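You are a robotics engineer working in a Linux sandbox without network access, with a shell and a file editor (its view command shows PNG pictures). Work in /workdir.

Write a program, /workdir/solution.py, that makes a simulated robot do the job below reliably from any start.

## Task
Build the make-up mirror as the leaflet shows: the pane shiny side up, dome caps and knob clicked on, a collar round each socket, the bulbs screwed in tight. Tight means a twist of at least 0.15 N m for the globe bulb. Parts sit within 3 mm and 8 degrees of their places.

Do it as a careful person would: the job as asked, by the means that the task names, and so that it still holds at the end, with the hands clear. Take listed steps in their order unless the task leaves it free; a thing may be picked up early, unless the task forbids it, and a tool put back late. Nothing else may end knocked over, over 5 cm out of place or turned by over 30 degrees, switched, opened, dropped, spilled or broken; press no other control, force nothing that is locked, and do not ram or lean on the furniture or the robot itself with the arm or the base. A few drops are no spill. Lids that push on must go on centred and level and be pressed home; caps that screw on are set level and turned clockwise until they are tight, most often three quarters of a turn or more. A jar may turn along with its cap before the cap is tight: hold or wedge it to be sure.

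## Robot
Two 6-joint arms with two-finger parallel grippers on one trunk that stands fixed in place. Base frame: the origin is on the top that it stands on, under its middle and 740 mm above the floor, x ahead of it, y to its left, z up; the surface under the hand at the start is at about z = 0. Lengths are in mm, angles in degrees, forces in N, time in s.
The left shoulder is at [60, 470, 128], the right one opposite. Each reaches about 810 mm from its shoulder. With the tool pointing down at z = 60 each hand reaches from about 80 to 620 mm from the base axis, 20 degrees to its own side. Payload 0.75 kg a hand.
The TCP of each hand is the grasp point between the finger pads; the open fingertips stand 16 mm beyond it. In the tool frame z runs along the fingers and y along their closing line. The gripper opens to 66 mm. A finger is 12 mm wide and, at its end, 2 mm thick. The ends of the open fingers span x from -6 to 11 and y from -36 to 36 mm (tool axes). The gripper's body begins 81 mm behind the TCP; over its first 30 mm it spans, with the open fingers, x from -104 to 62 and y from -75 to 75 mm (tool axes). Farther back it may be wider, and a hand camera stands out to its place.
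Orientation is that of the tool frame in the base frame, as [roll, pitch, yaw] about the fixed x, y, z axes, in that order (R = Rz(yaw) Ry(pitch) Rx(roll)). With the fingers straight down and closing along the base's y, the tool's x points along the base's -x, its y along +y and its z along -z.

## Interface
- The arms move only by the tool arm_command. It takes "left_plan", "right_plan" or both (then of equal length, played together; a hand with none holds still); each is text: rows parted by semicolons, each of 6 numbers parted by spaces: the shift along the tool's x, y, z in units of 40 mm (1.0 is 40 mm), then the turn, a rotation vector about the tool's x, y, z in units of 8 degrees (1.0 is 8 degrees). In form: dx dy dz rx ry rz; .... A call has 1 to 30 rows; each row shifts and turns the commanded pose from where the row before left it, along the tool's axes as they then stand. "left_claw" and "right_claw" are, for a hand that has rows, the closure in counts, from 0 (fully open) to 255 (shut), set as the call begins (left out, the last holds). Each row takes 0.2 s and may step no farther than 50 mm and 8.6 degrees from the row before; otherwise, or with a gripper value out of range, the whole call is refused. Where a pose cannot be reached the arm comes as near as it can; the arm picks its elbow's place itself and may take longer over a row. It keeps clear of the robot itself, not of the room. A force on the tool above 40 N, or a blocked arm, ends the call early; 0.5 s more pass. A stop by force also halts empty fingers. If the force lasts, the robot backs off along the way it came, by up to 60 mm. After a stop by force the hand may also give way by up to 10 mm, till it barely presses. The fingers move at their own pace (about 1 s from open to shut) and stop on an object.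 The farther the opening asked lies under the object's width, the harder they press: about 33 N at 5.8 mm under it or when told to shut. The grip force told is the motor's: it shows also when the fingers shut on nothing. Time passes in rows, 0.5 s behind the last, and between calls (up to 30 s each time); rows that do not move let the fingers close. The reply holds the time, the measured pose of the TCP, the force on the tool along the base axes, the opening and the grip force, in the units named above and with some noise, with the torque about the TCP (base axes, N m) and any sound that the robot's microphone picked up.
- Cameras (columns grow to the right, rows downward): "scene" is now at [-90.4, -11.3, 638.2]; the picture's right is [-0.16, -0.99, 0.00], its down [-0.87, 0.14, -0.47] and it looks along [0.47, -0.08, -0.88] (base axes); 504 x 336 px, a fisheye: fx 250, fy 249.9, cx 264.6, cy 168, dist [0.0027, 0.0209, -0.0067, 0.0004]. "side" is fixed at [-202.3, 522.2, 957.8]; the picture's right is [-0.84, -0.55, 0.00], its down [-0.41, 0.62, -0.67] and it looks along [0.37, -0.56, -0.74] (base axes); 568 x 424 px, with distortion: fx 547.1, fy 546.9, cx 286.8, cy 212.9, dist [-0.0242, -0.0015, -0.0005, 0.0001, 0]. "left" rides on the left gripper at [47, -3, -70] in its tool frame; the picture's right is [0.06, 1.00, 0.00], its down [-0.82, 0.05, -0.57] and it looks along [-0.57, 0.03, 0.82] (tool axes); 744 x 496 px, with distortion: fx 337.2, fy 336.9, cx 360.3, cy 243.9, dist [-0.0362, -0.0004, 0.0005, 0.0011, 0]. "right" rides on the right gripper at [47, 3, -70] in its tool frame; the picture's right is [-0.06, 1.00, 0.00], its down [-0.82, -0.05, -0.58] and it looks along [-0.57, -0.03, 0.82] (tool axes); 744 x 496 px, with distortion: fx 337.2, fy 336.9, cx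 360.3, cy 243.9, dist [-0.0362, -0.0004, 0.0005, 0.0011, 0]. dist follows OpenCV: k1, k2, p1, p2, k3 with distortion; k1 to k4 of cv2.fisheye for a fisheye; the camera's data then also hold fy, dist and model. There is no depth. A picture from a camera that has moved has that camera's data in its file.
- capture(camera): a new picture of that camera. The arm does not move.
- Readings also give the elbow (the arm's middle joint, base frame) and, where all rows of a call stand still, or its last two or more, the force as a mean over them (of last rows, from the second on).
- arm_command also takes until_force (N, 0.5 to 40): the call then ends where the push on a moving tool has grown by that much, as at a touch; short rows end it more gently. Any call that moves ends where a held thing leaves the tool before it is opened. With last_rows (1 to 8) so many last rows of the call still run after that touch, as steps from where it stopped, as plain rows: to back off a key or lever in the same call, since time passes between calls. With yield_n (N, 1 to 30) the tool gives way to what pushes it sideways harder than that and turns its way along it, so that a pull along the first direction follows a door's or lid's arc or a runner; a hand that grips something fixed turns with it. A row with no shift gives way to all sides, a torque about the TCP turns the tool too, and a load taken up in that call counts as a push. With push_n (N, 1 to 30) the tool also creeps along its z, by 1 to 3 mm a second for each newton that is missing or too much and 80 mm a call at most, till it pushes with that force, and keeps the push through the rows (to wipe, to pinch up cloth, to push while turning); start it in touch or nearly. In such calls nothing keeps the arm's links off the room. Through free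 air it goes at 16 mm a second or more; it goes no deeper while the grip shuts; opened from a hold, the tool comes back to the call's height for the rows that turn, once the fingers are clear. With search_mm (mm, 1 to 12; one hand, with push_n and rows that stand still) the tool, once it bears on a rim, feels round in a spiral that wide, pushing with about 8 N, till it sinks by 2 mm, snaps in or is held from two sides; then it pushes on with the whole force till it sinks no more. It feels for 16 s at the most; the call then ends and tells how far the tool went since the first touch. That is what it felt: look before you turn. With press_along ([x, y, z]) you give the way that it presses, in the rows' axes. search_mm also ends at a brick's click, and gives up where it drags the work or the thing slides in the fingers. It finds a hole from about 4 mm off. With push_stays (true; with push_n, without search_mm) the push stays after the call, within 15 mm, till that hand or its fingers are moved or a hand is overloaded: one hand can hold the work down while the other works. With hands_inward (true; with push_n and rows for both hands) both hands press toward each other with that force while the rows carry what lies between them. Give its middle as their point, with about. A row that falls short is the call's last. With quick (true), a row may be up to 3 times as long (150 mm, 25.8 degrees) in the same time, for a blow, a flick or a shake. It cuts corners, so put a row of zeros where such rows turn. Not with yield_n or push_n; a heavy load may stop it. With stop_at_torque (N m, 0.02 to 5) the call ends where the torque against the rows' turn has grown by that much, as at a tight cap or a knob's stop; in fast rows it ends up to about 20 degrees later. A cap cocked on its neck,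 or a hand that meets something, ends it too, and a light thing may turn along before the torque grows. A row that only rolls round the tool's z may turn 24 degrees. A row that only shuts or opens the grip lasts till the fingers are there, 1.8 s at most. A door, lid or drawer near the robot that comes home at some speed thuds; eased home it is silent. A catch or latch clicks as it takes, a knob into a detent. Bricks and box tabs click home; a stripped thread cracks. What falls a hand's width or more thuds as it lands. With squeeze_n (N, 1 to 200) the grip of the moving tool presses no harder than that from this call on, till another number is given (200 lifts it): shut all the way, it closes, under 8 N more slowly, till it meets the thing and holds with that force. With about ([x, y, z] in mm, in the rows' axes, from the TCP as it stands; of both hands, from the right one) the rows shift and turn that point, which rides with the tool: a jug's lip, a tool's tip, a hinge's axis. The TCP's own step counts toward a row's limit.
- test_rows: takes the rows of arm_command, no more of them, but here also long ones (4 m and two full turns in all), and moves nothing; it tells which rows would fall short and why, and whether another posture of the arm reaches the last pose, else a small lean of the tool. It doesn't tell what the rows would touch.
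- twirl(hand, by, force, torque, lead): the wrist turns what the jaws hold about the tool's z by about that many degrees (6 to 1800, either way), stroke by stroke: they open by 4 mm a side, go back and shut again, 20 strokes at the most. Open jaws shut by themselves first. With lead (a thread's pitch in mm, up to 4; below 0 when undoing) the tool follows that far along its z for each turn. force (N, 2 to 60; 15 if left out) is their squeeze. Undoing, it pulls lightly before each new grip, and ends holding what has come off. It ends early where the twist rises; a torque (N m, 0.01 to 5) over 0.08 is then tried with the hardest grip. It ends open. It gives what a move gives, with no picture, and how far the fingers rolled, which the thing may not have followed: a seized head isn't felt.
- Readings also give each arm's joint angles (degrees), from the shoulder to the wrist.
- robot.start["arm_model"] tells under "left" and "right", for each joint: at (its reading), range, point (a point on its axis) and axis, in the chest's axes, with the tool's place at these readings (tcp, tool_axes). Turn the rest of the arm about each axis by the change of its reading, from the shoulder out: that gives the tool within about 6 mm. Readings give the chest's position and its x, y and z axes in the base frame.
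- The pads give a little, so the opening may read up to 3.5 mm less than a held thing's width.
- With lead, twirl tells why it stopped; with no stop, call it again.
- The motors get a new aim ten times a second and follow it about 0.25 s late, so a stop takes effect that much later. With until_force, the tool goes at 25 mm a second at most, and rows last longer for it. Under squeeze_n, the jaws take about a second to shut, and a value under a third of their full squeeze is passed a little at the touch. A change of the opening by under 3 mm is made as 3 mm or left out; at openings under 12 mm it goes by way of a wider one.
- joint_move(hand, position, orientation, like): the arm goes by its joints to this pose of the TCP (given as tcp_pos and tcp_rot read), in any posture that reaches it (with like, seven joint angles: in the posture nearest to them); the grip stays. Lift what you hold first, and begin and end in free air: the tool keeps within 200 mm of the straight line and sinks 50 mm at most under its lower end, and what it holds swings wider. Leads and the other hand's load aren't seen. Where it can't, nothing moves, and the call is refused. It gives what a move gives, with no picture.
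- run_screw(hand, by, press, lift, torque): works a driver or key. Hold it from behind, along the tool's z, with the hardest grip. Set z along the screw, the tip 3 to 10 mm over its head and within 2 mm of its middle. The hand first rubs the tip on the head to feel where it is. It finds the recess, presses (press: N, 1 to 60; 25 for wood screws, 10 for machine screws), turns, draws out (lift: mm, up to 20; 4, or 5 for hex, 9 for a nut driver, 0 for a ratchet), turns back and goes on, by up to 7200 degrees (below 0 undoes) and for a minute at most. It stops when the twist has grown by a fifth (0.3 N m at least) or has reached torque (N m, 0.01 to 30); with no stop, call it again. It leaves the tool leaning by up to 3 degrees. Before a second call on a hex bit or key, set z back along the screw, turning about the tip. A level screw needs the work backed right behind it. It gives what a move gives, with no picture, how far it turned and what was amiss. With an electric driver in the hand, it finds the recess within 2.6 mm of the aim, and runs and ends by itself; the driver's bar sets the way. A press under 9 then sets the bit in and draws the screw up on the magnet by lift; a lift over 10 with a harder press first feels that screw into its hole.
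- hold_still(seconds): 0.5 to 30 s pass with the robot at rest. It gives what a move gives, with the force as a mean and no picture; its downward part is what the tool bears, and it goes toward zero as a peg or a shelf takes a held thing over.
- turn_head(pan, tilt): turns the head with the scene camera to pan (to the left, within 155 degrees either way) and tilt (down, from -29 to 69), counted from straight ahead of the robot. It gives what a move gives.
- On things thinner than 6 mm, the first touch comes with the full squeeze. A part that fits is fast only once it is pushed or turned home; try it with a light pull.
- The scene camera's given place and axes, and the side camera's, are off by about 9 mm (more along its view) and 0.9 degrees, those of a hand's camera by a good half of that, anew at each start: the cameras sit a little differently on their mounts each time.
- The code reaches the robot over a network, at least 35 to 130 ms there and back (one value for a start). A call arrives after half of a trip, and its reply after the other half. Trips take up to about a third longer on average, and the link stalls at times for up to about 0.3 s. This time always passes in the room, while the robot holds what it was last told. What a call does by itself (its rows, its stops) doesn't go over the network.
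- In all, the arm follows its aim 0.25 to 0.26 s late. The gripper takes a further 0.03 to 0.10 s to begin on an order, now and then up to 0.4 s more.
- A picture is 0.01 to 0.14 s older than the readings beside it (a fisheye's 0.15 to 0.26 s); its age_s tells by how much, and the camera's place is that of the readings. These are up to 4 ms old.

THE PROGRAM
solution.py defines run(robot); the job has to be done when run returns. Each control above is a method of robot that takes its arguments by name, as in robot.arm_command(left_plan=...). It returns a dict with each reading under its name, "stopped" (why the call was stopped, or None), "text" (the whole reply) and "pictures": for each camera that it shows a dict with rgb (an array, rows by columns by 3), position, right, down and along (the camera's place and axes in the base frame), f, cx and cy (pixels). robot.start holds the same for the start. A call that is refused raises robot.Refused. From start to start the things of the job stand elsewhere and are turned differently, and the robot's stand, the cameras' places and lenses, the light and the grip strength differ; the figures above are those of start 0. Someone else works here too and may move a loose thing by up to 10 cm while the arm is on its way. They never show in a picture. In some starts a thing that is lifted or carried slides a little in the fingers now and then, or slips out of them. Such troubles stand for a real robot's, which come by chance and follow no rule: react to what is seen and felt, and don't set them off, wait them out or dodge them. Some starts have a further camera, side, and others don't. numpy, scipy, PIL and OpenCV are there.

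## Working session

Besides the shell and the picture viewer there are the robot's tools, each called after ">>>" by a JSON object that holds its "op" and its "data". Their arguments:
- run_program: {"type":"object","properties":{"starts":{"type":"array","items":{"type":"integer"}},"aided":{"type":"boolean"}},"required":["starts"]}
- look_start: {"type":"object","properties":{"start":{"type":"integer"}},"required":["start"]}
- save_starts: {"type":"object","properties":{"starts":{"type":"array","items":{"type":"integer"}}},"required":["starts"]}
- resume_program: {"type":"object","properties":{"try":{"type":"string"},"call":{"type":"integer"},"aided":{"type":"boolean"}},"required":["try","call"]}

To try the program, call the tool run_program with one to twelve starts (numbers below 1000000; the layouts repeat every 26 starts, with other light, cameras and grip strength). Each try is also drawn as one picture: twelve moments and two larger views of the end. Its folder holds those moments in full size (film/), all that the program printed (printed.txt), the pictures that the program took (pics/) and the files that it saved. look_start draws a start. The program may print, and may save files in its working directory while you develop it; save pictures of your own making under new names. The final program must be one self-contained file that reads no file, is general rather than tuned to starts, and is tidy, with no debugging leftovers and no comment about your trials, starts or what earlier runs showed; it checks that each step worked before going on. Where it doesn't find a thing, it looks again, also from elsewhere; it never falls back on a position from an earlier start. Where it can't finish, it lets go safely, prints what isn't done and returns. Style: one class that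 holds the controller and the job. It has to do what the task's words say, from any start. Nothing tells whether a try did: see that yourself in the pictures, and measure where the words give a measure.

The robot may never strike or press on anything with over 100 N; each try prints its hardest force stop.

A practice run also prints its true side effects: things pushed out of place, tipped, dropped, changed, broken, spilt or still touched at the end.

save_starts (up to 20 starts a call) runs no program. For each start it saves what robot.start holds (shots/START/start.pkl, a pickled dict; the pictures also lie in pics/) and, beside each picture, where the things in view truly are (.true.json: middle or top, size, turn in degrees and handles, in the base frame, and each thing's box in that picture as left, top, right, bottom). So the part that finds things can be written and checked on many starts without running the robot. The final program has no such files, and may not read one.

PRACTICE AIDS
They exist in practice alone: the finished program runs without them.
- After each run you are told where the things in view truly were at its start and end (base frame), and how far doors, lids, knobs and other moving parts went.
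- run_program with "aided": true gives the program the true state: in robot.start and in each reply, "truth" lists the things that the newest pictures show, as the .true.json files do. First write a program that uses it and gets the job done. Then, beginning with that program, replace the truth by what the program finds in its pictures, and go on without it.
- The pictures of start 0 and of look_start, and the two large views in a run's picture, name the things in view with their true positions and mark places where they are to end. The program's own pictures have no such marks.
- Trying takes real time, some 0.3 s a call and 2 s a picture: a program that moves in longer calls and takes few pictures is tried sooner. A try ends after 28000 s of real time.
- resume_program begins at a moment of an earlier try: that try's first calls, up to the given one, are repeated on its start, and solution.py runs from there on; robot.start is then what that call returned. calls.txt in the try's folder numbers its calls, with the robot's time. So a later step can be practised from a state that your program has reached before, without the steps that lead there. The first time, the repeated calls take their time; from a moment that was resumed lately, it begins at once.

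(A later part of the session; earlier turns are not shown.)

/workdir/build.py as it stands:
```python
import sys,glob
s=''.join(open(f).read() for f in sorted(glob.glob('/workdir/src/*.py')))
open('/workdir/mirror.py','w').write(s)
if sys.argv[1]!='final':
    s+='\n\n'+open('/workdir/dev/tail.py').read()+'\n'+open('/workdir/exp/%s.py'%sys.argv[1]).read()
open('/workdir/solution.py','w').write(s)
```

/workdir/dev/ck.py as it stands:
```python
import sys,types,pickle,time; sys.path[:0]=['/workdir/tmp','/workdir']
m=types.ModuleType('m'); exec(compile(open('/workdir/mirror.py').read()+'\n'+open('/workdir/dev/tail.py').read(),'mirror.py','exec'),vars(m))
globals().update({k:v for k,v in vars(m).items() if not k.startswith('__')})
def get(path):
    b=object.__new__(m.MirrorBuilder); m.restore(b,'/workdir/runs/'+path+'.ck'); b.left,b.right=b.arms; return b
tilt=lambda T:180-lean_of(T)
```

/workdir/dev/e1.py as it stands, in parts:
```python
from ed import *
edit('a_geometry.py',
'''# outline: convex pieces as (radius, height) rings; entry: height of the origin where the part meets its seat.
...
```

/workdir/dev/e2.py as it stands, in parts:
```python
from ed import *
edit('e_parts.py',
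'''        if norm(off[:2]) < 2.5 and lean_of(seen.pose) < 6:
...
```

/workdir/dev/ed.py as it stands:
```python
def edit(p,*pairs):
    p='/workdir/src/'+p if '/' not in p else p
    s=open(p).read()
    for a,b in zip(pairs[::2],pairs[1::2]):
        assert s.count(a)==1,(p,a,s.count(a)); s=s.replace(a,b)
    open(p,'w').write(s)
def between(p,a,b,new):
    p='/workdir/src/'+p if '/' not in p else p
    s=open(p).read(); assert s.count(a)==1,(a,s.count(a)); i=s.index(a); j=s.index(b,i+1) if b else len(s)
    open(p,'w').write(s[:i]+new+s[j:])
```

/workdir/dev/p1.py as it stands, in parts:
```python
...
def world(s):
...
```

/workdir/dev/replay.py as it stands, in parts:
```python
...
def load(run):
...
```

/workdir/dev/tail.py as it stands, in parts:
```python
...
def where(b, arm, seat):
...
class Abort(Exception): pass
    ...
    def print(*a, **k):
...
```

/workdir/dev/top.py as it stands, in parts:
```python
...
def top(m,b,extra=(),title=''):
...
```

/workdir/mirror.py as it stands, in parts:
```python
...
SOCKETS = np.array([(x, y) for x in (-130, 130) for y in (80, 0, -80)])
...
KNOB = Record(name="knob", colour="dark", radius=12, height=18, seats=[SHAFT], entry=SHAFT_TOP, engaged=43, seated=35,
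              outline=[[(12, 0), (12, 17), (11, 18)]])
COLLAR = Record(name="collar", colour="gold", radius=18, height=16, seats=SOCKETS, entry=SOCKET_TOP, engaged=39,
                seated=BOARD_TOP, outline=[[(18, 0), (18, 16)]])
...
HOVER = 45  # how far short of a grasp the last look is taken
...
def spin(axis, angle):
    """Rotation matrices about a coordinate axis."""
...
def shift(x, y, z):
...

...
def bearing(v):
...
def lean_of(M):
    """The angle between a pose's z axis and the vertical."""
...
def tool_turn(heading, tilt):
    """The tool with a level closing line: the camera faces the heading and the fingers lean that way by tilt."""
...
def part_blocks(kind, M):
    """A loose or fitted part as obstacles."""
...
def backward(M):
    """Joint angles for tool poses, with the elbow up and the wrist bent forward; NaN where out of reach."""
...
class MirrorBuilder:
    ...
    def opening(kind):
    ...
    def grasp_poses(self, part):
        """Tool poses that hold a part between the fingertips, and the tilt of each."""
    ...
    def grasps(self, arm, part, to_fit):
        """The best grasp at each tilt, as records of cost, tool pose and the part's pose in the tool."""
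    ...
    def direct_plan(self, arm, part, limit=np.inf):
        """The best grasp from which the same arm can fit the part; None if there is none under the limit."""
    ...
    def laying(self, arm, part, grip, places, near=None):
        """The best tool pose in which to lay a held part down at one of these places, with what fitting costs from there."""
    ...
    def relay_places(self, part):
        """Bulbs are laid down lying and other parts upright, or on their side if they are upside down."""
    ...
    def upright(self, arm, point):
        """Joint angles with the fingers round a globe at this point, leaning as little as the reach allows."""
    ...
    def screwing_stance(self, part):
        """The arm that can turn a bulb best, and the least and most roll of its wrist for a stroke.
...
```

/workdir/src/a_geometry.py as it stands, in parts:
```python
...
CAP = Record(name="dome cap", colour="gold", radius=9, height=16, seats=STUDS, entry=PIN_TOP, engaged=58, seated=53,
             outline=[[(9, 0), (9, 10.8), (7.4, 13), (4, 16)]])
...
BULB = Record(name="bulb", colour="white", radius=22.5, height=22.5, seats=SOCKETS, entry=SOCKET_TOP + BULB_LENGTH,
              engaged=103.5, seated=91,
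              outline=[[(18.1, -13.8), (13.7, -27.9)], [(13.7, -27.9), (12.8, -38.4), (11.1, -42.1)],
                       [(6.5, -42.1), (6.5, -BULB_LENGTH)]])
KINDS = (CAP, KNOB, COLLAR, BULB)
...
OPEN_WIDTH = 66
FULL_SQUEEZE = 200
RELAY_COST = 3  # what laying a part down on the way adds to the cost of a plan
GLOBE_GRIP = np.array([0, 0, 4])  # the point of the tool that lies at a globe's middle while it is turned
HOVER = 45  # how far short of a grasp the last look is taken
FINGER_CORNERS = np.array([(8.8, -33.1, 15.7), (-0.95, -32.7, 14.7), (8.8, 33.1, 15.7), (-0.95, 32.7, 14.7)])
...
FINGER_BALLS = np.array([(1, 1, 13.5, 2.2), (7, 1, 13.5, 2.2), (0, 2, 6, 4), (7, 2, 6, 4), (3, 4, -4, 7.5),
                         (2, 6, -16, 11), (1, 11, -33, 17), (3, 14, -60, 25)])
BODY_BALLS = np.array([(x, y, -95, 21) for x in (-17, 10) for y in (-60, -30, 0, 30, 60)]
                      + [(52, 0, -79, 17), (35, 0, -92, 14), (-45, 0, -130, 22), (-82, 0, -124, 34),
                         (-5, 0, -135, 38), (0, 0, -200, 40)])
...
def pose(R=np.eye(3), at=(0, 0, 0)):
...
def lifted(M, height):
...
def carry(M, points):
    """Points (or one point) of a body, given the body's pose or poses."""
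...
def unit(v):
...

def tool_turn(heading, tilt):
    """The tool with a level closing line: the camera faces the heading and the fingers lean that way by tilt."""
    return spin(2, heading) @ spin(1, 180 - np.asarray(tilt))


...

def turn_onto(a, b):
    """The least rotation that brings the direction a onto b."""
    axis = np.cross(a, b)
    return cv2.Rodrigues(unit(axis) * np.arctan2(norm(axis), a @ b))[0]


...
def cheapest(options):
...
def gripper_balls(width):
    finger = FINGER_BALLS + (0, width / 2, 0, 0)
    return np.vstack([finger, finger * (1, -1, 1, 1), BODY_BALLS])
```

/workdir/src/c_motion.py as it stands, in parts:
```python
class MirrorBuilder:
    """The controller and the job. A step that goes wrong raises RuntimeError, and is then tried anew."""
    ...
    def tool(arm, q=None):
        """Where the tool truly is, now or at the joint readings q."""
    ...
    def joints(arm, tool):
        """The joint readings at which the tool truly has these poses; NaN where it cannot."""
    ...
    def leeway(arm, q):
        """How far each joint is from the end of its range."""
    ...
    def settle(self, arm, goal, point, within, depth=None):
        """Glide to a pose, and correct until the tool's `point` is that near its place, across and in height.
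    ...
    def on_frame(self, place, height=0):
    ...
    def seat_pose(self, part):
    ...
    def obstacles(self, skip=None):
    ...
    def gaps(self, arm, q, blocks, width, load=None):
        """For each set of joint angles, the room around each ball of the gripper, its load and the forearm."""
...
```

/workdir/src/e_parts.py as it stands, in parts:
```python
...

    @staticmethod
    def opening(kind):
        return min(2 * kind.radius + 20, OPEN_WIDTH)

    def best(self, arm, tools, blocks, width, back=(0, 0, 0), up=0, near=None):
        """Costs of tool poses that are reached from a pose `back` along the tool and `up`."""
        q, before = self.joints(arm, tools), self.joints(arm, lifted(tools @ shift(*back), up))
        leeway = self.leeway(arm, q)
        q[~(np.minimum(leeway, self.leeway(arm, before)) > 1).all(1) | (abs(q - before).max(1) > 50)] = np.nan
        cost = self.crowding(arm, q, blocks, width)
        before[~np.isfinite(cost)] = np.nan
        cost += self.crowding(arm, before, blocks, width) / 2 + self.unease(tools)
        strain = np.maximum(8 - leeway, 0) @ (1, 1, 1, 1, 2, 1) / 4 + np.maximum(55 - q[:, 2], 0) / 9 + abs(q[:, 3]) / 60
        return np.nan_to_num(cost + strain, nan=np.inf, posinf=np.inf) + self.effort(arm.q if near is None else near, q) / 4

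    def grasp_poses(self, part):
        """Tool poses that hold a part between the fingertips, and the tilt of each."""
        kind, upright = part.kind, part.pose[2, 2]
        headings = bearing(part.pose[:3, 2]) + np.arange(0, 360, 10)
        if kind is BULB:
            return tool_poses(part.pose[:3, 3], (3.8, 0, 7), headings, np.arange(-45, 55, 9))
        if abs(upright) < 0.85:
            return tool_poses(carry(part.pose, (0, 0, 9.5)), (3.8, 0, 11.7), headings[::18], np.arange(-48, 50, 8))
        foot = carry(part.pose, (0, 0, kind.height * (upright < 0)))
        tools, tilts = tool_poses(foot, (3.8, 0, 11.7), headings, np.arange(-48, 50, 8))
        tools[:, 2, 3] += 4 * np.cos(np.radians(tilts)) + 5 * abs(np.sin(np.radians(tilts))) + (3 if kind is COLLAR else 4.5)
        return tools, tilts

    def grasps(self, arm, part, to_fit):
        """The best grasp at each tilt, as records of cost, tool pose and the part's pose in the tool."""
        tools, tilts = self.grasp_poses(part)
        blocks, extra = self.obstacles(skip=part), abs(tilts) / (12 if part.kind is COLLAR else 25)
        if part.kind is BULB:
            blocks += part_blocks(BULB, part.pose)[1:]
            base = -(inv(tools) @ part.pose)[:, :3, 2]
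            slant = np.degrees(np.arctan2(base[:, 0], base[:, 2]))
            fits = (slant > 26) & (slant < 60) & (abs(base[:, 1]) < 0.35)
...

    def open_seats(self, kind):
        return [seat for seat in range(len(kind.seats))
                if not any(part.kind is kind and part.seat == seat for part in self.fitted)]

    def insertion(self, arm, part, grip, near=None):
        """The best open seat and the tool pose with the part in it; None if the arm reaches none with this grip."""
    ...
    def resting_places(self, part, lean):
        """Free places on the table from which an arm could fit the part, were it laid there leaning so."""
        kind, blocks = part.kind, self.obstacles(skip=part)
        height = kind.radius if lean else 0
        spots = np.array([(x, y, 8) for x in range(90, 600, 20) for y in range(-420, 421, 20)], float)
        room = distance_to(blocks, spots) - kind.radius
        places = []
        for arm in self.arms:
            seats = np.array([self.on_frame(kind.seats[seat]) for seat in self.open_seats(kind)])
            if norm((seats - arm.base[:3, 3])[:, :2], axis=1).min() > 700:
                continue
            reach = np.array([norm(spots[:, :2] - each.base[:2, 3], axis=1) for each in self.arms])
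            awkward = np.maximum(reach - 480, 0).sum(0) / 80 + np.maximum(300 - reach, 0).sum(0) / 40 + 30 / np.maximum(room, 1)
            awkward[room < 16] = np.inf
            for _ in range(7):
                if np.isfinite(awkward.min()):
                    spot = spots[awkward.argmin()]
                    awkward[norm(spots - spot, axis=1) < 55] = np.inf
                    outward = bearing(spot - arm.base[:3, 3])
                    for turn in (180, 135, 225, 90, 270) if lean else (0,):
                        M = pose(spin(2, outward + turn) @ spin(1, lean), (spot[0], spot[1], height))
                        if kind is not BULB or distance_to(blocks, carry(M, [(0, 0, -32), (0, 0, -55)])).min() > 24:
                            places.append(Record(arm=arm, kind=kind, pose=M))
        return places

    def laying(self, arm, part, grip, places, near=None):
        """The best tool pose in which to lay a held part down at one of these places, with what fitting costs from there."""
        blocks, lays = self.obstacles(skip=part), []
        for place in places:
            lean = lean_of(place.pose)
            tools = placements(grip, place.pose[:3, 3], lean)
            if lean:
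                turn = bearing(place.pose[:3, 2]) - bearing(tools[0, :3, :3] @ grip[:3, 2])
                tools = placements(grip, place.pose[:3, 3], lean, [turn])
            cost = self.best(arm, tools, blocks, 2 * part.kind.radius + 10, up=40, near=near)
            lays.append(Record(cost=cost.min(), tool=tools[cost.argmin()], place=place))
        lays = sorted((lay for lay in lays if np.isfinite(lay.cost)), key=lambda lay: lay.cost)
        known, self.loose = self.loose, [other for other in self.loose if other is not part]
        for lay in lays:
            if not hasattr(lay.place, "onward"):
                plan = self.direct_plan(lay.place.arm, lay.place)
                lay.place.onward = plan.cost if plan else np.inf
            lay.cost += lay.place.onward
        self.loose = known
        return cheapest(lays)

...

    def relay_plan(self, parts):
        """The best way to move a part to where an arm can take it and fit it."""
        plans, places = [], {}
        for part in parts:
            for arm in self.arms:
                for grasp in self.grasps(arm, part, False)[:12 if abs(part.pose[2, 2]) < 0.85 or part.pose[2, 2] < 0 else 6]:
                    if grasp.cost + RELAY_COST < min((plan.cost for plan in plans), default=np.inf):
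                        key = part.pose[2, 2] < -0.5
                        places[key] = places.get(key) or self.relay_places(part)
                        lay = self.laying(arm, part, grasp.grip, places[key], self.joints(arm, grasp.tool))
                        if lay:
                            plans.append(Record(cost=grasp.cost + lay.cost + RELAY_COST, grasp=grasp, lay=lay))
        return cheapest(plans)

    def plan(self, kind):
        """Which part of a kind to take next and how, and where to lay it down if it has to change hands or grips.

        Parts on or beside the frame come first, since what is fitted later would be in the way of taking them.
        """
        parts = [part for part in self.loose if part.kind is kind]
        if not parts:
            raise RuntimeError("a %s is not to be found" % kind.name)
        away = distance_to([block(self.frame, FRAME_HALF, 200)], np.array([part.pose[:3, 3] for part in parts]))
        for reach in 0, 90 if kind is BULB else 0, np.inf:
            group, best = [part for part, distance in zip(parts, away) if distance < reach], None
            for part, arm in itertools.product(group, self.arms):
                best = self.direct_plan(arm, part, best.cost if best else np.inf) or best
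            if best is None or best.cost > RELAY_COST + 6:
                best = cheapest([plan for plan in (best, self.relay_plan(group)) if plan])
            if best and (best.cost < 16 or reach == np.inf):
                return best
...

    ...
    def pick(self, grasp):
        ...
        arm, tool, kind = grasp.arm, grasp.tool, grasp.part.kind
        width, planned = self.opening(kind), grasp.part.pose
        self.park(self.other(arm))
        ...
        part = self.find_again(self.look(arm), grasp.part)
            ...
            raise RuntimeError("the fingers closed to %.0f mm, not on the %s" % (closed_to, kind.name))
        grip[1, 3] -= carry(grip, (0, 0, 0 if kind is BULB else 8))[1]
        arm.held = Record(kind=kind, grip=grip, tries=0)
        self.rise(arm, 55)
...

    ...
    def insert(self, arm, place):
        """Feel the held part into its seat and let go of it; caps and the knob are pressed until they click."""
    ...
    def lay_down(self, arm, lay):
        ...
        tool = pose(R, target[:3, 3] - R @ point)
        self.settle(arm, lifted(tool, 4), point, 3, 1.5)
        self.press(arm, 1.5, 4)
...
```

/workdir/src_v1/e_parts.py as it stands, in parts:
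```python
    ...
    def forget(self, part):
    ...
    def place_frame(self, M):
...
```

```bash
cd /workdir/dev; cat > /tmp/e.py <<'E'
import sys; sys.path.insert(0,'/workdir/dev')
from ed import *
edit('e_parts.py','''            cost = self.best(arm, tools, blocks, 2 * part.kind.radius + 10, up=40, near=near)
            lays.append(Record(cost=cost.min(), tool=tools[cost.argmin()], place=place))
''','''            width = 2 * part.kind.radius + 10
            balls = gripper_balls(width)
            drop = max(1.5 - (carry(tools[0], balls[:, :3])[:, 2] - balls[:, 3]).min(), 0)
            cost = self.best(arm, lifted(tools, drop), blocks, width, up=40, near=near) + drop ** 2 / 8
            lays.append(Record(cost=cost.min(), tool=lifted(tools[cost.argmin()], drop), place=place, drop=drop))
''','''lay.place.onward = plan.cost if plan else np.inf''','''lay.place.onward = plan.cost if plan else DEAD_END''',
'''        self.settle(arm, lifted(tool, 4), point, 3, 1.5)''','''        self.settle(arm, lifted(tool, lay.drop + 4), point, 3, 1.5)''')
edit('a_geometry.py','''RELAY_COST = 3  # what laying a part down on the way adds to the cost of a plan
''','''RELAY_COST = 3  # what laying a part down on the way adds to the cost of a plan
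DEAD_END = 40  # the cost of a place from which a part has to be moved on once more
''')
E
python /tmp/e.py; cd ..; python build.py full; cd dev; cat > p2.py <<'E'
from ck import *
import glob,os,copy
cv2.setNumThreads(1)
np.set_printoptions(precision=1,suppress=True,linewidth=200)
def layout(L):
    for f in sorted(glob.glob('/workdir/runs/0*_start*/step1.ck'),reverse=True):
        r=f.split('/')[-2]
        if int(r[:3])>=17 and int(r.split('start')[1])%26==L:
            b=get(r+'/step1')
            if b.right.calibrated:
                for k,v in vars(m.MirrorBuilder(type('R',(),dict(start=pickle.load(open('/workdir/shots/0/start.pkl','rb'))))())).items():
                    if not hasattr(b,k): setattr(b,k,v)
                return b
    import p1
    w=p1.world(L); b=object.__new__(m.MirrorBuilder); vars(b).update(vars(w))
    for p in b.loose: p.kind=next(k for k in KINDS if k.name==p.kind.name)
    return b
def simulate(b,kinds=KINDS,stop=False):
    out=''
    b.pane_fitted=True; b.place_frame(b.frame)
    for kind in kinds:
        out+=' |'
        for i in range(16):
            if not b.open_seats(kind) or not any(p.kind is kind for p in b.loose): break
            for a in b.arms: a.q=a.home.copy()
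            try: p=b.plan(kind)
            except RuntimeError:
                out+=' FAIL%s seats%s'%([tuple(map(int,x.pose[:2,3])) for x in b.loose if x.kind is kind],b.open_seats(kind))
                if stop: return out
                break
            g=p.grasp; b.forget(g.part); a=g.arm; a.q=b.joints(a,g.tool)
            if p.lay: b.loose.append(Record(kind=g.part.kind,pose=p.lay.place.pose,doubt=500)); out+=' %s>'%(a.name[0])+('%.0f(%.0f,%.0f)'%(p.cost,*g.part.pose[:2,3]) if p.cost>18 else '')
            else:
                pl=b.insertion(a,g.part,g.grip); r=Record(kind=kind,seat=pl.seat,height=kind.seated,done=True,tries=0); out+=' %s%.0f'%(a.name[0],p.cost)+('(%.0f,%.0f)'%tuple(g.part.pose[:2,3]) if p.cost>14 else ''); b.fitted.append(r)
                if kind is BULB:
                    try: r.height=99; st=b.screwing_stance(r); t=tilt(b.tool(st.arm,b.upright(st.arm,b.seat_pose(r)[:3,3]))); out+='/%d'%t*bool(t>2)+('' if st.most-st.least==320 else '[%d]'%(st.most-st.least)); r.height=91
                    except RuntimeError: out+='/NOSCREW'
    return out
if __name__=='__main__':
  for s in map(int,sys.argv[1:]):
    b=layout(s); t=time.time(); print('%d n%d'%(s,len(b.loose)),simulate(b),'%.0fs'%(time.time()-t),flush=True)
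E
export OMP_NUM_THREADS=1 OPENBLAS_NUM_THREADS=1; (python p2.py 0 1 2 3 4 5 6 7 8 9 10 11 12 > /tmp/a.txt 2>&1 &  python p2.py 13 14 15 16 17 18 19 20 21 22 23 24 25 > /tmp/b.txt 2>&1; wait); cat /tmp/a.txt /tmp/b.txt
```

```text
0 n17  | l2 r3 r4 r7 | l5 | r2 r2 r2 r4 r5 r5 | r2 r3/2 r4 r6 r9 r> l7 3s
1 n17  | l1 l1 l2 l4 | l2 | r2 r2 r3 l5 l8 l8 | r2 r3 r> r3 r7 r>48(622,-179) l> l7 FAIL[(331, -245)] seats[0] 3s
2 n17  | l1 l1 l3 l3 | l1 | r3 r3 r4 r5 r6 r8 | r5 r3 r3 r4/6[140] r5/6[140] r> r4/3[230] 3s
3 n17  | l1 l2 l2 l4 | l1 | r1 r1 r2 l9 r10 r> l6 | r2 l5 r3 r5 r8 r>46(79,-315) r>45(130,-180) r>45(130,-180) r>45(130,-180) r>45(130,-180) r>45(130,-180) r>45(130,-180) r>45(130,-180) r>45(130,-180) r>45(130,-180) r>45(130,-180) 6s
4 n17  | l1 l1 l2 l3 | l1 | r2 r2 r3 l4 l6 r> l4 | r2 r3 r4/3[190] r> l8 r> l6 r> l8 5s
5 n14  | l1 l1 l3 l3 | l2 | r1 r3 r3 r6 l8 r8 | r1 r3 r10 2s
6 n16  | l1 l1 l2 | l1 | r2 r2 r2 r7 l9 r10 | r4 r3 r6 r> r5 r>19(105,-224) l9 FAIL[(476, -397)] seats[1] 3s
7 n17  | l2 l2 l3 l5 | l2 | r2 r2 r2 l5 r9 r> l3 | r2 r3 r3 r4 r> l8 FAIL[(515, -228)] seats[0] 2s
8 n17  | l1 l2 l2 l3 | l1 | r2 r2 r3 l7 r> l4 r> l4 | r4 r2 r4/2 r> l6 r> l6 r> l7 5s
9 n17  | l2 l3 l3 l5 | l3 | r2 r2 r3 r4 r5 r8 | r2 r2 r3 r7 r9 r> l9 2s
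10 n18  | l1 l1 l1 l3 | l1 | r2 r3 r4 l5 l6 r> l3 | r2 r2 r3 r> l6 r> l6 r> l7 5s
11 n17  | l1 l1 l2 l3 | l3 | r2 r3 r3 r4 r5 r6 | r3 r3 r3/3[170] r3 r4 r6 2s
12 n17  | l1 l1 l2 l2 | l1 | r2 r2 r3 l4 l7 r> l5 | r2 r3 r2 r> l6 r> l6 r> l8 4s
13 n17  | l2 l2 l3 l5 | FAIL[(21, 348)] seats[0] | r2 r2 r3 l8 r> l5 r> l5 | r2 r3 r3 r6 r7 r>45(574,-228) r>44(210,-140) r>44(210,-140) r>44(210,-140) r>44(210,-140) r>44(210,-140) r>44(210,-140) r>44(210,-140) r>44(210,-140) r>44(210,-140) r>44(210,-140) 8s
14 n17  | l1 l1 l2 l3 | l2 | r2 l4 l4 l9 r> l3 r> l3 | r1 r2 r3/6[140] l5 r> l4 r> l6 4s
15 n17  | l1 l1 l3 l4 | l5 | r1 r3 r3 r4 r5 r7 | r> r3 r3 r3/3[180] r3 r> r3 r> r3/5[160] 5s
16 n14  | l1 l3 l4 | l2 | r2 r3 r4 l5 r> l3 r> l4 | r2/5[150] r3 r4 r>23(324,-193) l8 2s
17 n14  | l1 l2 l2 l4 | l5 | r1 r1 r2 r5 r6 l10 | r2 r5 r8 1s
18 n14  | l1 l1 l2 l3 | l5 | r1 r1 r2 r5 r6 FAIL[(-26, -342)] seats[0] | r1 r2 FAIL[(9, -117)] seats[0, 1, 2, 5] 1s
19 n14  | l1 l2 l3 l3 | l2 | r1 r1 r2 l4 r7 r9 | r6 r> l7 r> l8 2s
20 n14  | l1 l1 l2 | l4 | r1 r2 r3 l5 l5 r> l3 | r2 r2 r3 r> l4 2s
21 n14  | l1 l2 l3 l4 | l1 | r1 r2 r4 l5 l9 r> l3 | r2 r2 r> l7 2s
22 n14  | l1 l1 l2 l2 | l1 | r1 l2 r4 l4 l5 r> l5 | r6 r1 r3 2s
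23 n14  | l1 l1 l2 l3 | l1 | r1 r1 r2 l5 r9 r> l3 | r3 r3 r> l7 3s
24 n14  | l1 l3 l3 l4 | l1 | r2 r3 r3 l6 l8 r> l4 | r3 r3 r> r3 2s
25 n14  | l1 r2 l4 l6 | l4 | r1 r2 r2 r8 r> l3 l9 | r2 r3 r8 2s
```

```bash
cd /workdir/dev; cat top.py; cat > p3.py <<'E'
from p2 import *
from top import top
def why(b,arm,tools,blocks,width,back=(0,0,0),up=0):
    q=b.joints(arm,tools); raw=backward(inv(arm.base)@tools)-arm.offset; ok=~np.isnan(q).any(1)
    bef=b.joints(arm,lifted(tools@shift(*back),up)); ok2=ok&~np.isnan(bef).any(1)
    s='%s n%d reach %d before %d'%(arm.name,len(tools),ok.sum(),ok2.sum())
    if not ok.any():
        over=np.nan_to_num(np.maximum(-b.leeway(arm,raw),0),nan=999); i=over.sum(1).argmin(); return s+' nearest q %s tilt %.0f'%(raw[i],tilt(tools[i]))
    g=b.gaps(arm,q[ok],blocks,width); rad=np.r_[gripper_balls(width)[:,3],[36]*4]; g=g-np.where(rad>13,2.5,0); i=np.argsort(-g.min(1))[:3]
    return s+''.join(' [gap %.1f ball %d tilt %.0f head %.0f bef %d]'%(g[j].min(),g[j].argmin(),tilt(tools[ok][j]),bearing(tools[ok][j][:3,1]),ok2[ok][j]) for j in i)
if __name__=='__main__':
  ims=[]
  for L in map(int,sys.argv[1:]):
    b=layout(L); print(L,simulate(b,stop=True)[-70:])
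    kind=next((k for k in KINDS if b.open_seats(k)),None)
    for p in b.loose:
        if p.kind is kind:
            print(' part',p.pose[:3,3],'lean %.0f'%lean_of(p.pose),'axis bearing %.0f'%bearing(p.pose[:3,2]),'open',[b.on_frame(kind.seats[s])[:2] for s in b.open_seats(kind)])
            tools,t=b.grasp_poses(p)
            if kind is BULB: base=-(inv(tools)@p.pose)[:,:3,2]; tools=tools[abs(base[:,1])<.35]
            for a in b.arms: print('  ',why(b,a,tools,b.obstacles(skip=p)+(part_blocks(BULB,p.pose)[1:] if kind is BULB else []),b.opening(kind),(0,0,-HOVER)),'grasps',len(b.grasps(a,p,False)),len(b.grasps(a,p,True)))
    ims.append(top(m,b))
  from mont import mont
  ims=[cv2.resize(i,None,fx=.6,fy=.6,interpolation=cv2.INTER_AREA) for i in ims]; ims+=[ims[0]*0]*(len(ims)%2)
  cv2.imwrite('/workdir/tmp/a.png',np.vstack([np.hstack(ims[i:i+2]) for i in range(0,len(ims),2)]))
E
python p3.py 1 6 7 13 18 3
```

```text
import cv2,numpy as np
def top(m,b,extra=(),title=''):
    S=.5; im=np.full((int(900*S),int(1500*S),3),235,np.uint8); P=lambda p:np.stack([(750-p[...,1])*S,(800-p[...,0])*S],-1).round().astype(np.int32)
    for blk in b.obstacles():
        if blk[7]>1500: continue
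        pts=m.block_points(blk); cv2.polylines(im,[cv2.convexHull(P(pts))],True,(0,0,0) if blk[7]<70 else (200,0,0),1)
    for k in m.KEEP_OUT: cv2.polylines(im,[cv2.convexHull(P(m.block_points(k)))],True,(0,160,255),1)
    for p in b.loose: cv2.circle(im,tuple(map(int,P(p.pose[:3,3]))),3,(0,0,255) if p.kind is m.BULB else (0,150,0),-1)
    for p in extra: cv2.drawMarker(im,tuple(map(int,P(np.asarray(p,float)))),(255,0,255),0,14,2)
    cv2.putText(im,str(title),(5,20),0,.7,(0,0,0),2); return im
def save(ims):
    if len(ims)%2: ims=ims+[ims[0]*0]
    cv2.imwrite('/workdir/tmp/a.png',np.vstack([np.hstack(ims[i:i+2]) for i in range(0,len(ims),2)]))
1 l8 l8 | r2 r3 r> r3 r7 r>48(622,-179) l> l7 FAIL[(331, -245)] seats[0]
 part [ 331.2 -245.8   23.3] lean 69 axis bearing 78 open [array([423. , 232.1])]
   left n120 reach 0 before 0 nearest q [-62.5   nan   nan   nan   nan   nan] tilt 45 grasps 0 0
   right n120 reach 120 before 120 [gap -1.5 ball 8 tilt 36 head 148 bef 1] [gap -1.6 ball 3 tilt 27 head -32 bef 1] [gap -1.6 ball 10 tilt 27 head 148 bef 1] grasps 0 0
6 7 l9 r10 | r4 r3 r6 r> r5 r>19(105,-224) l9 FAIL[(476, -397)] seats[1]
7  | r2 r2 r2 l5 r9 r> l3 | r2 r3 r3 r4 r> l8 FAIL[(515, -228)] seats[0]
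 part [ 515.6 -228.8   21. ] lean 70 axis bearing -99 open [array([417.1, 189.9])]
   left n120 reach 0 before 0 nearest q [-63.8   nan   nan   nan   nan   nan] tilt 45 grasps 0 0
   right n120 reach 105 before 94 [gap -5.6 ball 8 tilt 9 head -29 bef 1] [gap -6.0 ball 3 tilt 0 head 151 bef 1] [gap -6.0 ball 10 tilt 0 head -29 bef 1] grasps 0 0
13  | l2 l2 l3 l5 | FAIL[(21, 348)] seats[0]
 part [ 21.5 348.4   0.1] lean 0 axis bearing 0 open [array([399.7,  91.8])]
   left n468 reach 25 before 25 [gap -3.8 ball 6 tilt 48 head 50 bef 1] [gap -6.3 ball 7 tilt 40 head 50 bef 1] [gap -6.3 ball 14 tilt 48 head -130 bef 1] grasps 0 0
   right n468 reach 0 before 0 nearest q [81.4  nan  nan  nan  nan  nan] tilt 48 grasps 0 0
18  | l1 l1 l2 l3 | l5 | r1 r1 r2 r5 r6 FAIL[(-26, -342)] seats[0]
 part [ -26. -342.    0.] lean 0 axis bearing 0 open [array([390.7, 152.3])]
   left n468 reach 0 before 0 nearest q [-84.8   nan   nan   nan   nan   nan] tilt 48 grasps 0 0
   right n468 reach 6 before 6 [gap -22.5 ball 21 tilt 48 head 120 bef 1] [gap -39.0 ball 21 tilt 48 head 110 bef 1] [gap -42.4 ball 20 tilt 48 head -70 bef 1] grasps 0 0
3 (130,-180) r>45(130,-180) r>45(130,-180) r>45(130,-180) r>45(130,-180)
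 part [ 130.  -180.    22.5] lean 74 axis bearing -172 open [array([392., 202.])]
   left n120 reach 0 before 0 nearest q [-68.3  74.2  17.5 -54.3  85.5  86.8] tilt 54 grasps 0 0
   right n120 reach 60 before 60 [gap 13.8 ball 0 tilt 0 head 98 bef 1] [gap 13.8 ball 0 tilt 0 head 78 bef 1] [gap 13.8 ball 1 tilt 0 head 88 bef 1] grasps 12 0
```

View /workdir/tmp/a.png

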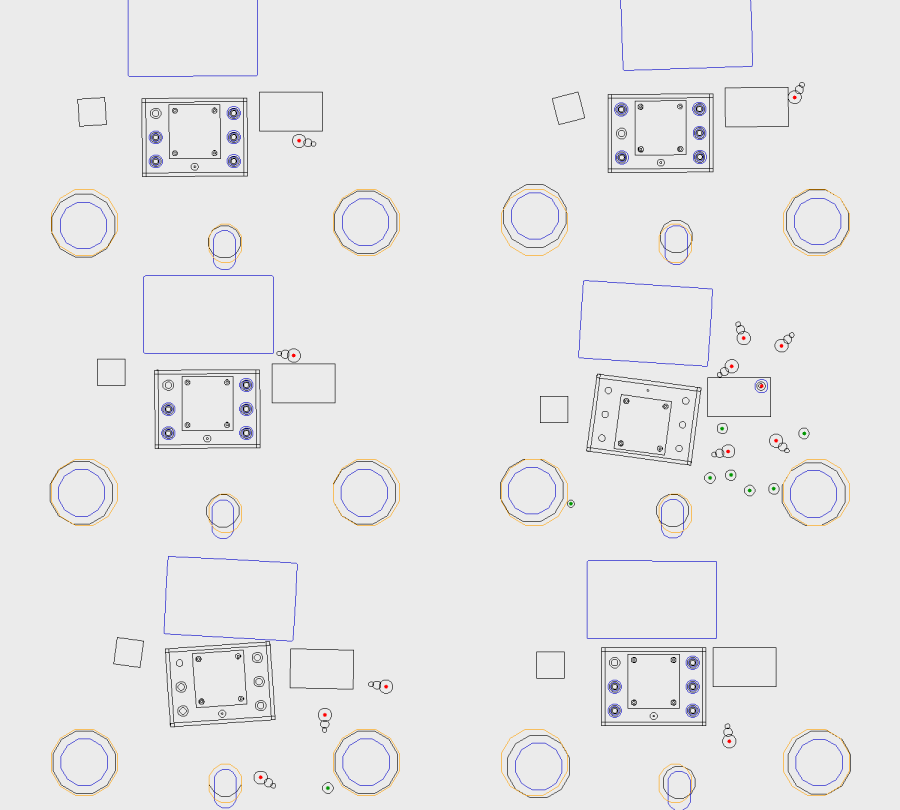

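```bash
cd /workdir/dev; cat > p4.py <<'E'
from p3 import *
def fam(b,arm,p,point,offset,width,rolls):
    out=[]
    for roll in rolls:
        h,t=(a.ravel() for a in np.meshgrid(np.arange(0,360,5),np.arange(-56,57,4)))
        R=tool_turn(h,t); R=spin(2,h)@spin(0,roll)@spin(1,180-t)
        tools=pose(R,point-R@np.array(offset,float)); q=b.joints(arm,tools); ok=~np.isnan(q).any(1)
        if p.kind is BULB: ok&=abs((inv(tools)@p.pose)[:,1,2])<.55
        if not ok.any(): out.append('%d:-'%roll); continue
        g=b.gaps(arm,q[ok],b.obstacles(skip=p),width)[:,4:]; g=np.delete(g,range(4,8),1); i=g.min(1).argmax(); out.append('%d: %.0f(t%d h%d)'%(roll,g[i].min(),t[ok][i],h[ok][i]))
    print(p.kind.name,p.pose[:2,3],arm.name,'w',width,' '.join(out))
b=layout(13); p=next(p for p in b.loose if p.kind is KNOB); fam(b,b.left,p,p.pose[:3,3]+(0,0,11),(3.8,0,11.7),33,range(-30,31,10))
b=layout(18)
for p in b.loose:
    if p.kind is COLLAR and p.pose[0,3]<0:
        for w in 45,14,0: fam(b,b.right,p,p.pose[:3,3]+(0,0,11),(3.8,0,11.7),w,range(-45,46,15))
        fam(b,b.right,p,p.pose[:3,3]+(10,10,11),(3.8,0,11.7),14,range(-45,46,15))
    if p.kind is BULB and p.pose[0,3]<50: 
        for w in 65,54: fam(b,b.right,p,p.pose[:3,3],(3.8,0,7),w,range(-45,46,15))
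E
python p4.py; cat ../exp/keep.py | head -50
```

```text
knob [ 21.5 348.4] left w 33 -30: 4(t40 h165) -20: 7(t-44 h300) -10: 10(t-44 h305) 0: 9(t52 h130) 10: 3(t-44 h325) 20: 6(t52 h115) 30: 3(t-40 h345)
collar [ -26. -342.] right w 45 -45: -7(t-40 h355) -30: -8(t56 h235) -15: -16(t-52 h20) 0: -11(t56 h215) 15: -6(t-48 h45) 30: -0(t-44 h60) 45: -5(t24 h150)
collar [ -26. -342.] right w 14 -45: -7(t-40 h355) -30: -8(t56 h235) -15: -16(t-52 h20) 0: -11(t56 h215) 15: -6(t-48 h45) 30: 1(t-44 h60) 45: 1(t40 h175)
collar [ -26. -342.] right w 0 -45: -7(t-40 h355) -30: -8(t56 h235) -15: -16(t-52 h20) 0: -11(t56 h215) 15: -6(t-48 h45) 30: 1(t-44 h60) 45: 1(t40 h175)
collar [ -26. -342.] right w 14 -45: 4(t-32 h350) -30: 3(t56 h240) -15: -6(t-48 h20) 0: 1(t56 h215) 15: 3(t-48 h45) 30: 7(t52 h195) 45: 6(t24 h155)
bulb [   9.3 -117.7] right w 65 -45: -3(t4 h235) -30: 4(t-32 h290) -15: -5(t48 h210) 0: -13(t-56 h25) 15: -5(t-44 h30) 30: 5(t32 h110) 45: -3(t4 h85)
bulb [   9.3 -117.7] right w 54 -45: 1(t4 h235) -30: 7(t-32 h290) -15: -2(t56 h210) 0: -9(t-56 h25) 15: -3(t-52 h30) 30: 8(t32 h110) 45: 1(t4 h85)
def run(robot):
    b = MirrorBuilder(robot); rng = np.random.default_rng(int(abs(b.left.q.sum())*100)); out = []
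    for arm in b.arms: b.park(arm)
    b.read(robot.turn_head(pan=0, tilt=58))
    for i in range(260):
        arm = b.arms[i % 2]; c0 = arm.q + joint_lag(arm.q, arm.sense)
        while True:
            p = np.array([rng.uniform(-50, 330), arm.side*rng.uniform(-150, 800 if i % 8 < 2 else 330), rng.choice([10, rng.uniform(10, 380)])])
            q = b.joints(arm, pose(tool_turn(rng.uniform(0, 360), rng.uniform(-45, 45)), p))
            if np.isfinite(q).all(): break
        via = b.joints(arm, shift(100, 40*arm.side, 40) @ b.tool(arm, q)) if i % 8 > 1 else q
        via = via if np.isfinite(via).all() else q
        path = np.vstack([np.linspace(c0, via, 9)[:-1], np.linspace(via, q, 22)]); T = forward(path)[0]
        rows = untwist(inv(T[:-1]) @ T[1:]) / (40, 40, 40, 8, 8, 8)
        try: r = robot.test_rows(**{arm.name + '_plan': '; '.join(' '.join('%.5f' % v for v in row) for row in rows)})
        except robot.Refused as e: print(e); continue
        out.append((arm.side, path, r['text']))
        if i < 4: print(r['text'][:500])
    pickle.dump(out, open('keep.pkl', 'wb'))
```

```bash
cd /workdir/dev; cat > p5.py <<'E'
from p3 import *
for L in 3,13:
    b=layout(L); simulate(b); p=b.loose[-1]; print(L,b.frame[:2,3],[b.on_frame(SOCKETS[s])[:2] for s in b.open_seats(BULB)],b.left.base[:2,3],b.right.base[:2,3])
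    pl=b.relay_places(p); g=b.grasps(b.right,p,False); b.loose=[]
    for x in pl:
        if x.arm is b.left:
            d=b.direct_plan(b.left,x); lay=[b.laying(b.right,p,k.grip,[x]) for k in g]
            print('(%.0f,%.0f|%.0f) g%d %s %d;'%(*x.pose[:2,3],bearing(x.pose[:3,2]),len(b.grasps(b.left,x,True)),d and round(d.cost),sum(l is not None for l in lay)),end='')
    print()
E
python p5.py
```

```text
3 [312.  72.] [array([392., 202.])] [ 45.9 455.4] [  58.9 -480.2]
(110,-20|98) g1 11 0;(110,-20|53) g3 6 0;(110,-20|143) g0 None 2;(110,40|99) g2 9 0;(110,40|54) g3 6 0;(110,40|144) g0 None 2;(110,-80|97) g0 None 3;(110,-80|52) g0 None 0;(110,-80|142) g0 None 4;(110,-80|7) g0 None 0;(90,100|97) g2 9 0;(90,100|52) g4 5 0;(90,100|142) g0 None 2;(90,100|7) g2 4 0;(90,100|-173) g0 None 0;(90,-140|94) g0 None 2;(90,-140|49) g0 None 0;(90,-140|139) g0 None 8;(90,-140|4) g0 None 0;(90,-140|-176) g0 None 7;(130,-180|98) g0 None 6;(130,-180|53) g0 None 0;(130,-180|143) g0 None 12;(130,-180|8) g0 None 0;(130,-180|-172) g0 None 12;(90,160|98) g1 9 0;(90,160|53) g4 5 0;(90,160|143) g0 None 1;(90,160|8) g2 7 0;(90,160|-172) g0 None 0;
13 [302.6 104.9] [array([399.3, 223. ])] [ 65.5 477.9] [  54.2 -461. ]
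(110,20|96) g0 None 0;(110,20|51) g0 None 0;(90,-60|93) g0 None 3;(90,-60|48) g0 None 0;(90,-60|138) g0 None 0;(90,-60|3) g0 None 0;(90,80|94) g1 10 0;(90,80|139) g0 None 0;(90,80|-176) g0 None 0;(90,-120|92) g0 None 6;(90,-120|47) g0 None 0;(90,-120|137) g0 None 8;(90,-120|2) g0 None 0;(90,-120|-178) g0 None 7;(90,140|94) g2 9 0;(90,140|49) g4 5 0;(90,140|139) g0 None 0;(90,140|4) g2 5 0;(90,140|-176) g0 None 0;(150,-120|98) g0 None 11;(150,-120|53) g0 None 1;(150,-120|143) g0 None 11;(150,-120|8) g0 None 2;(150,-120|-172) g0 None 4;(210,-140|103) g0 None 12;(210,-140|58) g0 None 7;(210,-140|148) g0 None 10;(210,-140|13) g0 None 6;(210,-140|-167) g0 None 6;
```

```bash
cd /workdir/dev; cat > /tmp/e.py <<'E'
import sys; sys.path.insert(0,'/workdir/dev')
from ed import *
between('a_geometry.py','def tool_turn(','def turn_onto(','''def tool_turn(heading, tilt, slope=0):
    """The camera faces the heading, the fingers lean that way by tilt, and their closing line has this slope."""
    return spin(2, heading) @ spin(0, slope) @ spin(1, 180 - np.asarray(tilt))


def tool_poses(point, offset, headings, tilts, slopes=(0,)):
    """Tool poses that bring the tool's point `offset` to `point`, and the tilt of each."""
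    heading, tilt, slope = (a.ravel() for a in np.meshgrid(headings, tilts, slopes))
    R = tool_turn(heading, tilt, slope)
    return pose(R, point - R @ np.asarray(offset, float)), tilt


''')
edit('a_geometry.py','''    return np.vstack([finger, finger * (1, -1, 1, 1), BODY_BALLS])
''','''    return np.vstack([finger, finger * (1, -1, 1, 1), BODY_BALLS])


def fingers_lowest(tools, width):
    """The height of the fingers' lowest point in each tool pose."""
    balls = gripper_balls(width)[:2 * len(FINGER_BALLS)]
    return (carry(tools, balls[:, :3])[..., 2] - balls[:, 3]).min(-1)
''')
between('e_parts.py','    @staticmethod\n    def opening','    def best(','')
between('e_parts.py','    def grasp_poses(','    def open_seats(','''    @staticmethod
    def grasp_poses(part, width, cramped):
        """Tool poses that hold a part between the fingertips, and the tilt of each; more of them where it is cramped."""
        kind, upright = part.kind, part.pose[2, 2]
        headings, tilts = bearing(part.pose[:3, 2]) + np.arange(0, 360, 5 if cramped else 10), np.arange(-56, 57, 8)
        if kind is BULB:
            return tool_poses(part.pose[:3, 3], (3.8, 0, 7), headings, tilts, (0, -15, 15, -30, 30) if cramped else (0,))
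        if abs(upright) < 0.85:
            return tool_poses(carry(part.pose, (0, 0, 9.5)), (3.8, 0, 11.7), headings[0] + np.array([0, 180]), tilts)
        foot = carry(part.pose, (0, 0, kind.height * (upright < 0)))
        tools, tilts = tool_poses(foot, (3.8, 0, 11.7), headings, tilts, (0, -10, 10) if cramped else (0,))
        tools[:, 2, 3] += foot[2] + (3 if kind is COLLAR or cramped else 4.5) - fingers_lowest(tools, width)
        return tools, tilts

    def grasps(self, arm, part, to_fit, cramped=False):
        """The best grasp at each tilt, as records of cost, tool pose, opening and the part's pose in the tool."""
        width = min(2 * part.kind.radius + (9 if cramped else 20), OPEN_WIDTH)
        tools, tilts = self.grasp_poses(part, width, cramped)
        blocks, extra = self.obstacles(skip=part), abs(tilts) / (12 if part.kind is COLLAR else 25)
        if part.kind is BULB:
            blocks += part_blocks(BULB, part.pose)[1:]
            base = -(inv(tools) @ part.pose)[:, :3, 2]
            slant, askew = np.degrees(np.arctan2(base[:, 0], base[:, 2])), abs(base[:, 1])
            extra = np.where(askew < (0.55 if cramped else 0.35), extra, np.inf)
            if to_fit or lean_of(part.pose) < 30:
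                extra = np.where((slant > 26) & (slant < 60) & (askew < 0.35), abs(slant - 38) / 8 + 8 * askew, np.inf)
        cost = np.full(len(tools), np.inf)
        tried = np.isfinite(extra)
        if tried.any():
            cost[tried] = extra[tried] + self.best(arm, tools[tried], blocks, width, (0, 0, -HOVER))
            cost[np.isnan(self.joints(arm, lifted(tools, 25))).any(1)] = np.inf
        picks = [np.where(tilts == tilt, cost, np.inf).argmin() for tilt in set(tilts[np.isfinite(cost)])]
        return sorted((Record(arm=arm, part=part, cost=cost[i], tool=tools[i], width=width, grip=inv(tools[i]) @ part.pose)
                       for i in picks), key=lambda grasp: grasp.cost)

''')
edit('e_parts.py','for turn in (180, 135, 225, 90, 270) if lean else (0,):','for turn in range(90, 271, 20) if lean else (0,):',
'''            balls = gripper_balls(width)
            drop = max(1.5 - (carry(tools[0], balls[:, :3])[:, 2] - balls[:, 3]).min(), 0)
''','''            drop = max(1.5 - fingers_lowest(tools[0], width), 0)
''',
'''                lay.place.onward = plan.cost if plan else DEAD_END
''','''                lay.place.onward = plan.cost if plan else DEAD_END / (1 + bool(self.grasps(lay.place.arm, lay.place, False)))
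''',
'''    def relay_plan(self, parts):''','''    def relay_plan(self, parts, cramped):''',
'''                for grasp in self.grasps(arm, part, False)[:12 if abs(part.pose[2, 2]) < 0.85 or part.pose[2, 2] < 0 else 6]:''',
'''                for grasp in self.grasps(arm, part, False, cramped)[:6 if part.pose[2, 2] > 0.85 else 15]:''',
'''                best = cheapest([plan for plan in (best, self.relay_plan(group)) if plan])
''','''                best = cheapest([plan for plan in (best, self.relay_plan(group, False)) if plan])
            best = best or self.relay_plan(group, True)
''',
'''        width, planned = self.opening(kind), grasp.part.pose''','''        width, planned = grasp.width, grasp.part.pose''',
'''        grip[1, 3] -= carry(grip, (0, 0, 0 if kind is BULB else 8))[1]
''','''        if kind is not BULB:
            grip[:3, :3] = turn_onto(grip[:3, 2], unit(grip[:3, 2] * (1, 0, 1))) @ grip[:3, :3]
        grip[1, 3] -= carry(grip, (0, 0, 0 if kind is BULB else 8))[1]
''')
E
python /tmp/e.py; cd ..; python build.py full; cd dev; sed -i 's/tools,t=b.grasp_poses(p)/tools,t=b.grasp_poses(p,2*kind.radius+9,True)/; s/b.opening(kind)/2*kind.radius+9/' p3.py
python - <<'E'
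from ck import *
p=Record(kind=CAP,pose=np.eye(4))
t,ti=m.MirrorBuilder.grasp_poses(p,38,False); print([(int(a),round(float(z),1)) for a,z in zip(ti[::36],carry(t[::36],(3.8,0,11.7))[:,2])]); print(4*np.cos(np.radians(ti[::36]))+5*abs(np.sin(np.radians(ti[::36])))+4.5)
E
export OMP_NUM_THREADS=1 OPENBLAS_NUM_THREADS=1; (python p2.py 0 1 2 3 4 5 6 7 8 9 10 11 12 > /tmp/a.txt 2>&1 &  python p2.py 13 14 15 16 17 18 19 20 21 22 23 24 25 > /tmp/b.txt 2>&1; wait); cat /tmp/a.txt /tmp/b.txt | grep "(\|FAIL\|rror"
```

```text
[(-56, 10.0), (-48, 10.0), (-40, 9.9), (-32, 9.7), (-24, 9.5), (-16, 9.2), (-8, 8.9), (0, 8.5), (8, 8.9), (16, 9.3), (24, 9.6), (32, 9.9), (40, 10.1), (48, 10.3), (56, 10.4)]
[10.88 10.89 10.78 10.54 10.19  9.72  9.16  8.5   9.16  9.72 10.19 10.54 10.78 10.89 10.88]
1 n17  | l1 l1 l2 l4 | l2 | r2 r2 r3 l5 l8 l8 | r2 r3 r3 r> l5 r>28(622,-179) r> l5 r> l4 7s
3 n17  | l1 l2 l2 l4 | l1 | r1 r1 r2 l9 r> l6 r11 | r2 l5 r2 r5 r8 r>26(79,-315) r>27(90,-140) r>27(90,-140) r>27(90,-140) r>27(90,-140) r>27(90,-140) r>27(90,-140) r>27(90,-140) r>27(90,-140) r>27(90,-140) r>27(90,-140) 9s
13 n17  | l2 l2 l3 l5 | l10 | r2 r2 r3 l8 r> l5 r> l5 | r1 r3 r3 r6 r7 r>25(574,-228) l> l4 3s
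16 n14  | l1 l3 l4 | l2 | r2 r3 r4 l5 r> l3 r> l4 | r3/5[150] r3 r4 r>24(324,-193) l9 5s
18 n14  | l1 l1 l2 l3 | l5 | r1 r1 r2 r5 r6 FAIL[(-26, -342)] seats[0] | r2 r3 r> r3 2s
```

```bash
cd /workdir/dev; cat > /tmp/e.py <<'E'
import sys; sys.path.insert(0,'/workdir/dev')
from ed import *
between('e_parts.py','''            if not hasattr(lay.place, "onward"):''','        self.loose = known','''            place = lay.place
            if place.onward is None:
                plan = self.direct_plan(place.arm, place)
                place.onward = plan.cost if plan else DEAD_END
            handed_on = place.onward >= DEAD_END and place.arm is not arm and self.grasps(place.arm, place, False)
            lay.cost += DEAD_END / 2 if handed_on else place.onward
''')
edit('e_parts.py','places.append(Record(arm=arm, kind=kind, pose=M))','places.append(Record(arm=arm, kind=kind, pose=M, onward=None))')
E
python /tmp/e.py; cd ..; python build.py full; cd dev; python p2.py 3 1 13 16
```

```text
3 n17  | l1 l2 l2 l4 | l1 | r1 r1 r2 l9 r> l6 r11 | r2 l5 r2 r5 r8 r>26(79,-315) r>27(90,-140) r>27(90,-140) r>27(90,-140) r>27(90,-140) r>27(90,-140) r>27(90,-140) r>27(90,-140) r>27(90,-140) r>27(90,-140) r>27(90,-140) 12s
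1 n17  | l1 l1 l2 l4 | l2 | r2 r2 r3 l5 l8 l8 | r2 r3 r3 r> l5 r>28(622,-179) r> l5 r> l4 7s
13 n17  | l2 l2 l3 l5 | l10 | r2 r2 r3 l8 r> l5 r> l5 | r1 r3 r3 r6 r7 r>25(574,-228) l> l4 4s
16 n14  | l1 l3 l4 | l2 | r2 r3 r4 l5 r> l3 r> l4 | r3/5[150] r3 r4 r>24(324,-193) l9 5s
```

```bash
cd /workdir/dev; cat > p5.py <<'E'
from p3 import *
b=layout(3); simulate(b); p=b.loose[-1]; print(p.pose[:3,3],bearing(p.pose[:3,2]))
pl=b.relay_places(p)
for g in b.grasps(b.left,p,False):
    l=b.laying(b.left,p,g.grip,pl); print('%.1f tilt %.0f'%(g.cost,tilt(g.tool)),g.grip[:3,2],l and (round(l.cost,1),l.place.pose[:2,3],bearing(l.place.pose[:3,2]).round()))
g=b.grasps(b.right,p,False); b.loose=[]
for x in pl:
    if x.arm is b.left and x.pose[1,3]>-100:
        d=b.direct_plan(b.left,x); lay=[b.laying(b.right,p,k.grip,[x]) for k in g]
        if any(lay): print('(%.0f,%.0f|%.0f) g%d %s %d;'%(*x.pose[:2,3],bearing(x.pose[:3,2]),len(b.grasps(b.left,x,False)),d and round(d.cost),sum(l is not None for l in lay)),end='')
E
python p5.py
```

```text
[  90.  -140.    22.5] -175.76398706647046
6.3 tilt 40 [-0.9 -0.3  0.4] (np.float64(42.2), array([ 90., 160.]), np.float64(128.0))
(110,-20|128) g0 None 1;(110,-20|148) g0 None 2;(110,40|129) g3 None 5;(110,40|149) g5 None 2;(110,-80|107) g0 None 2;(110,-80|127) g0 None 8;(110,-80|147) g0 None 5;(90,100|147) g7 None 2;(90,100|167) g7 None 2;(90,160|148) g9 None 2;
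```

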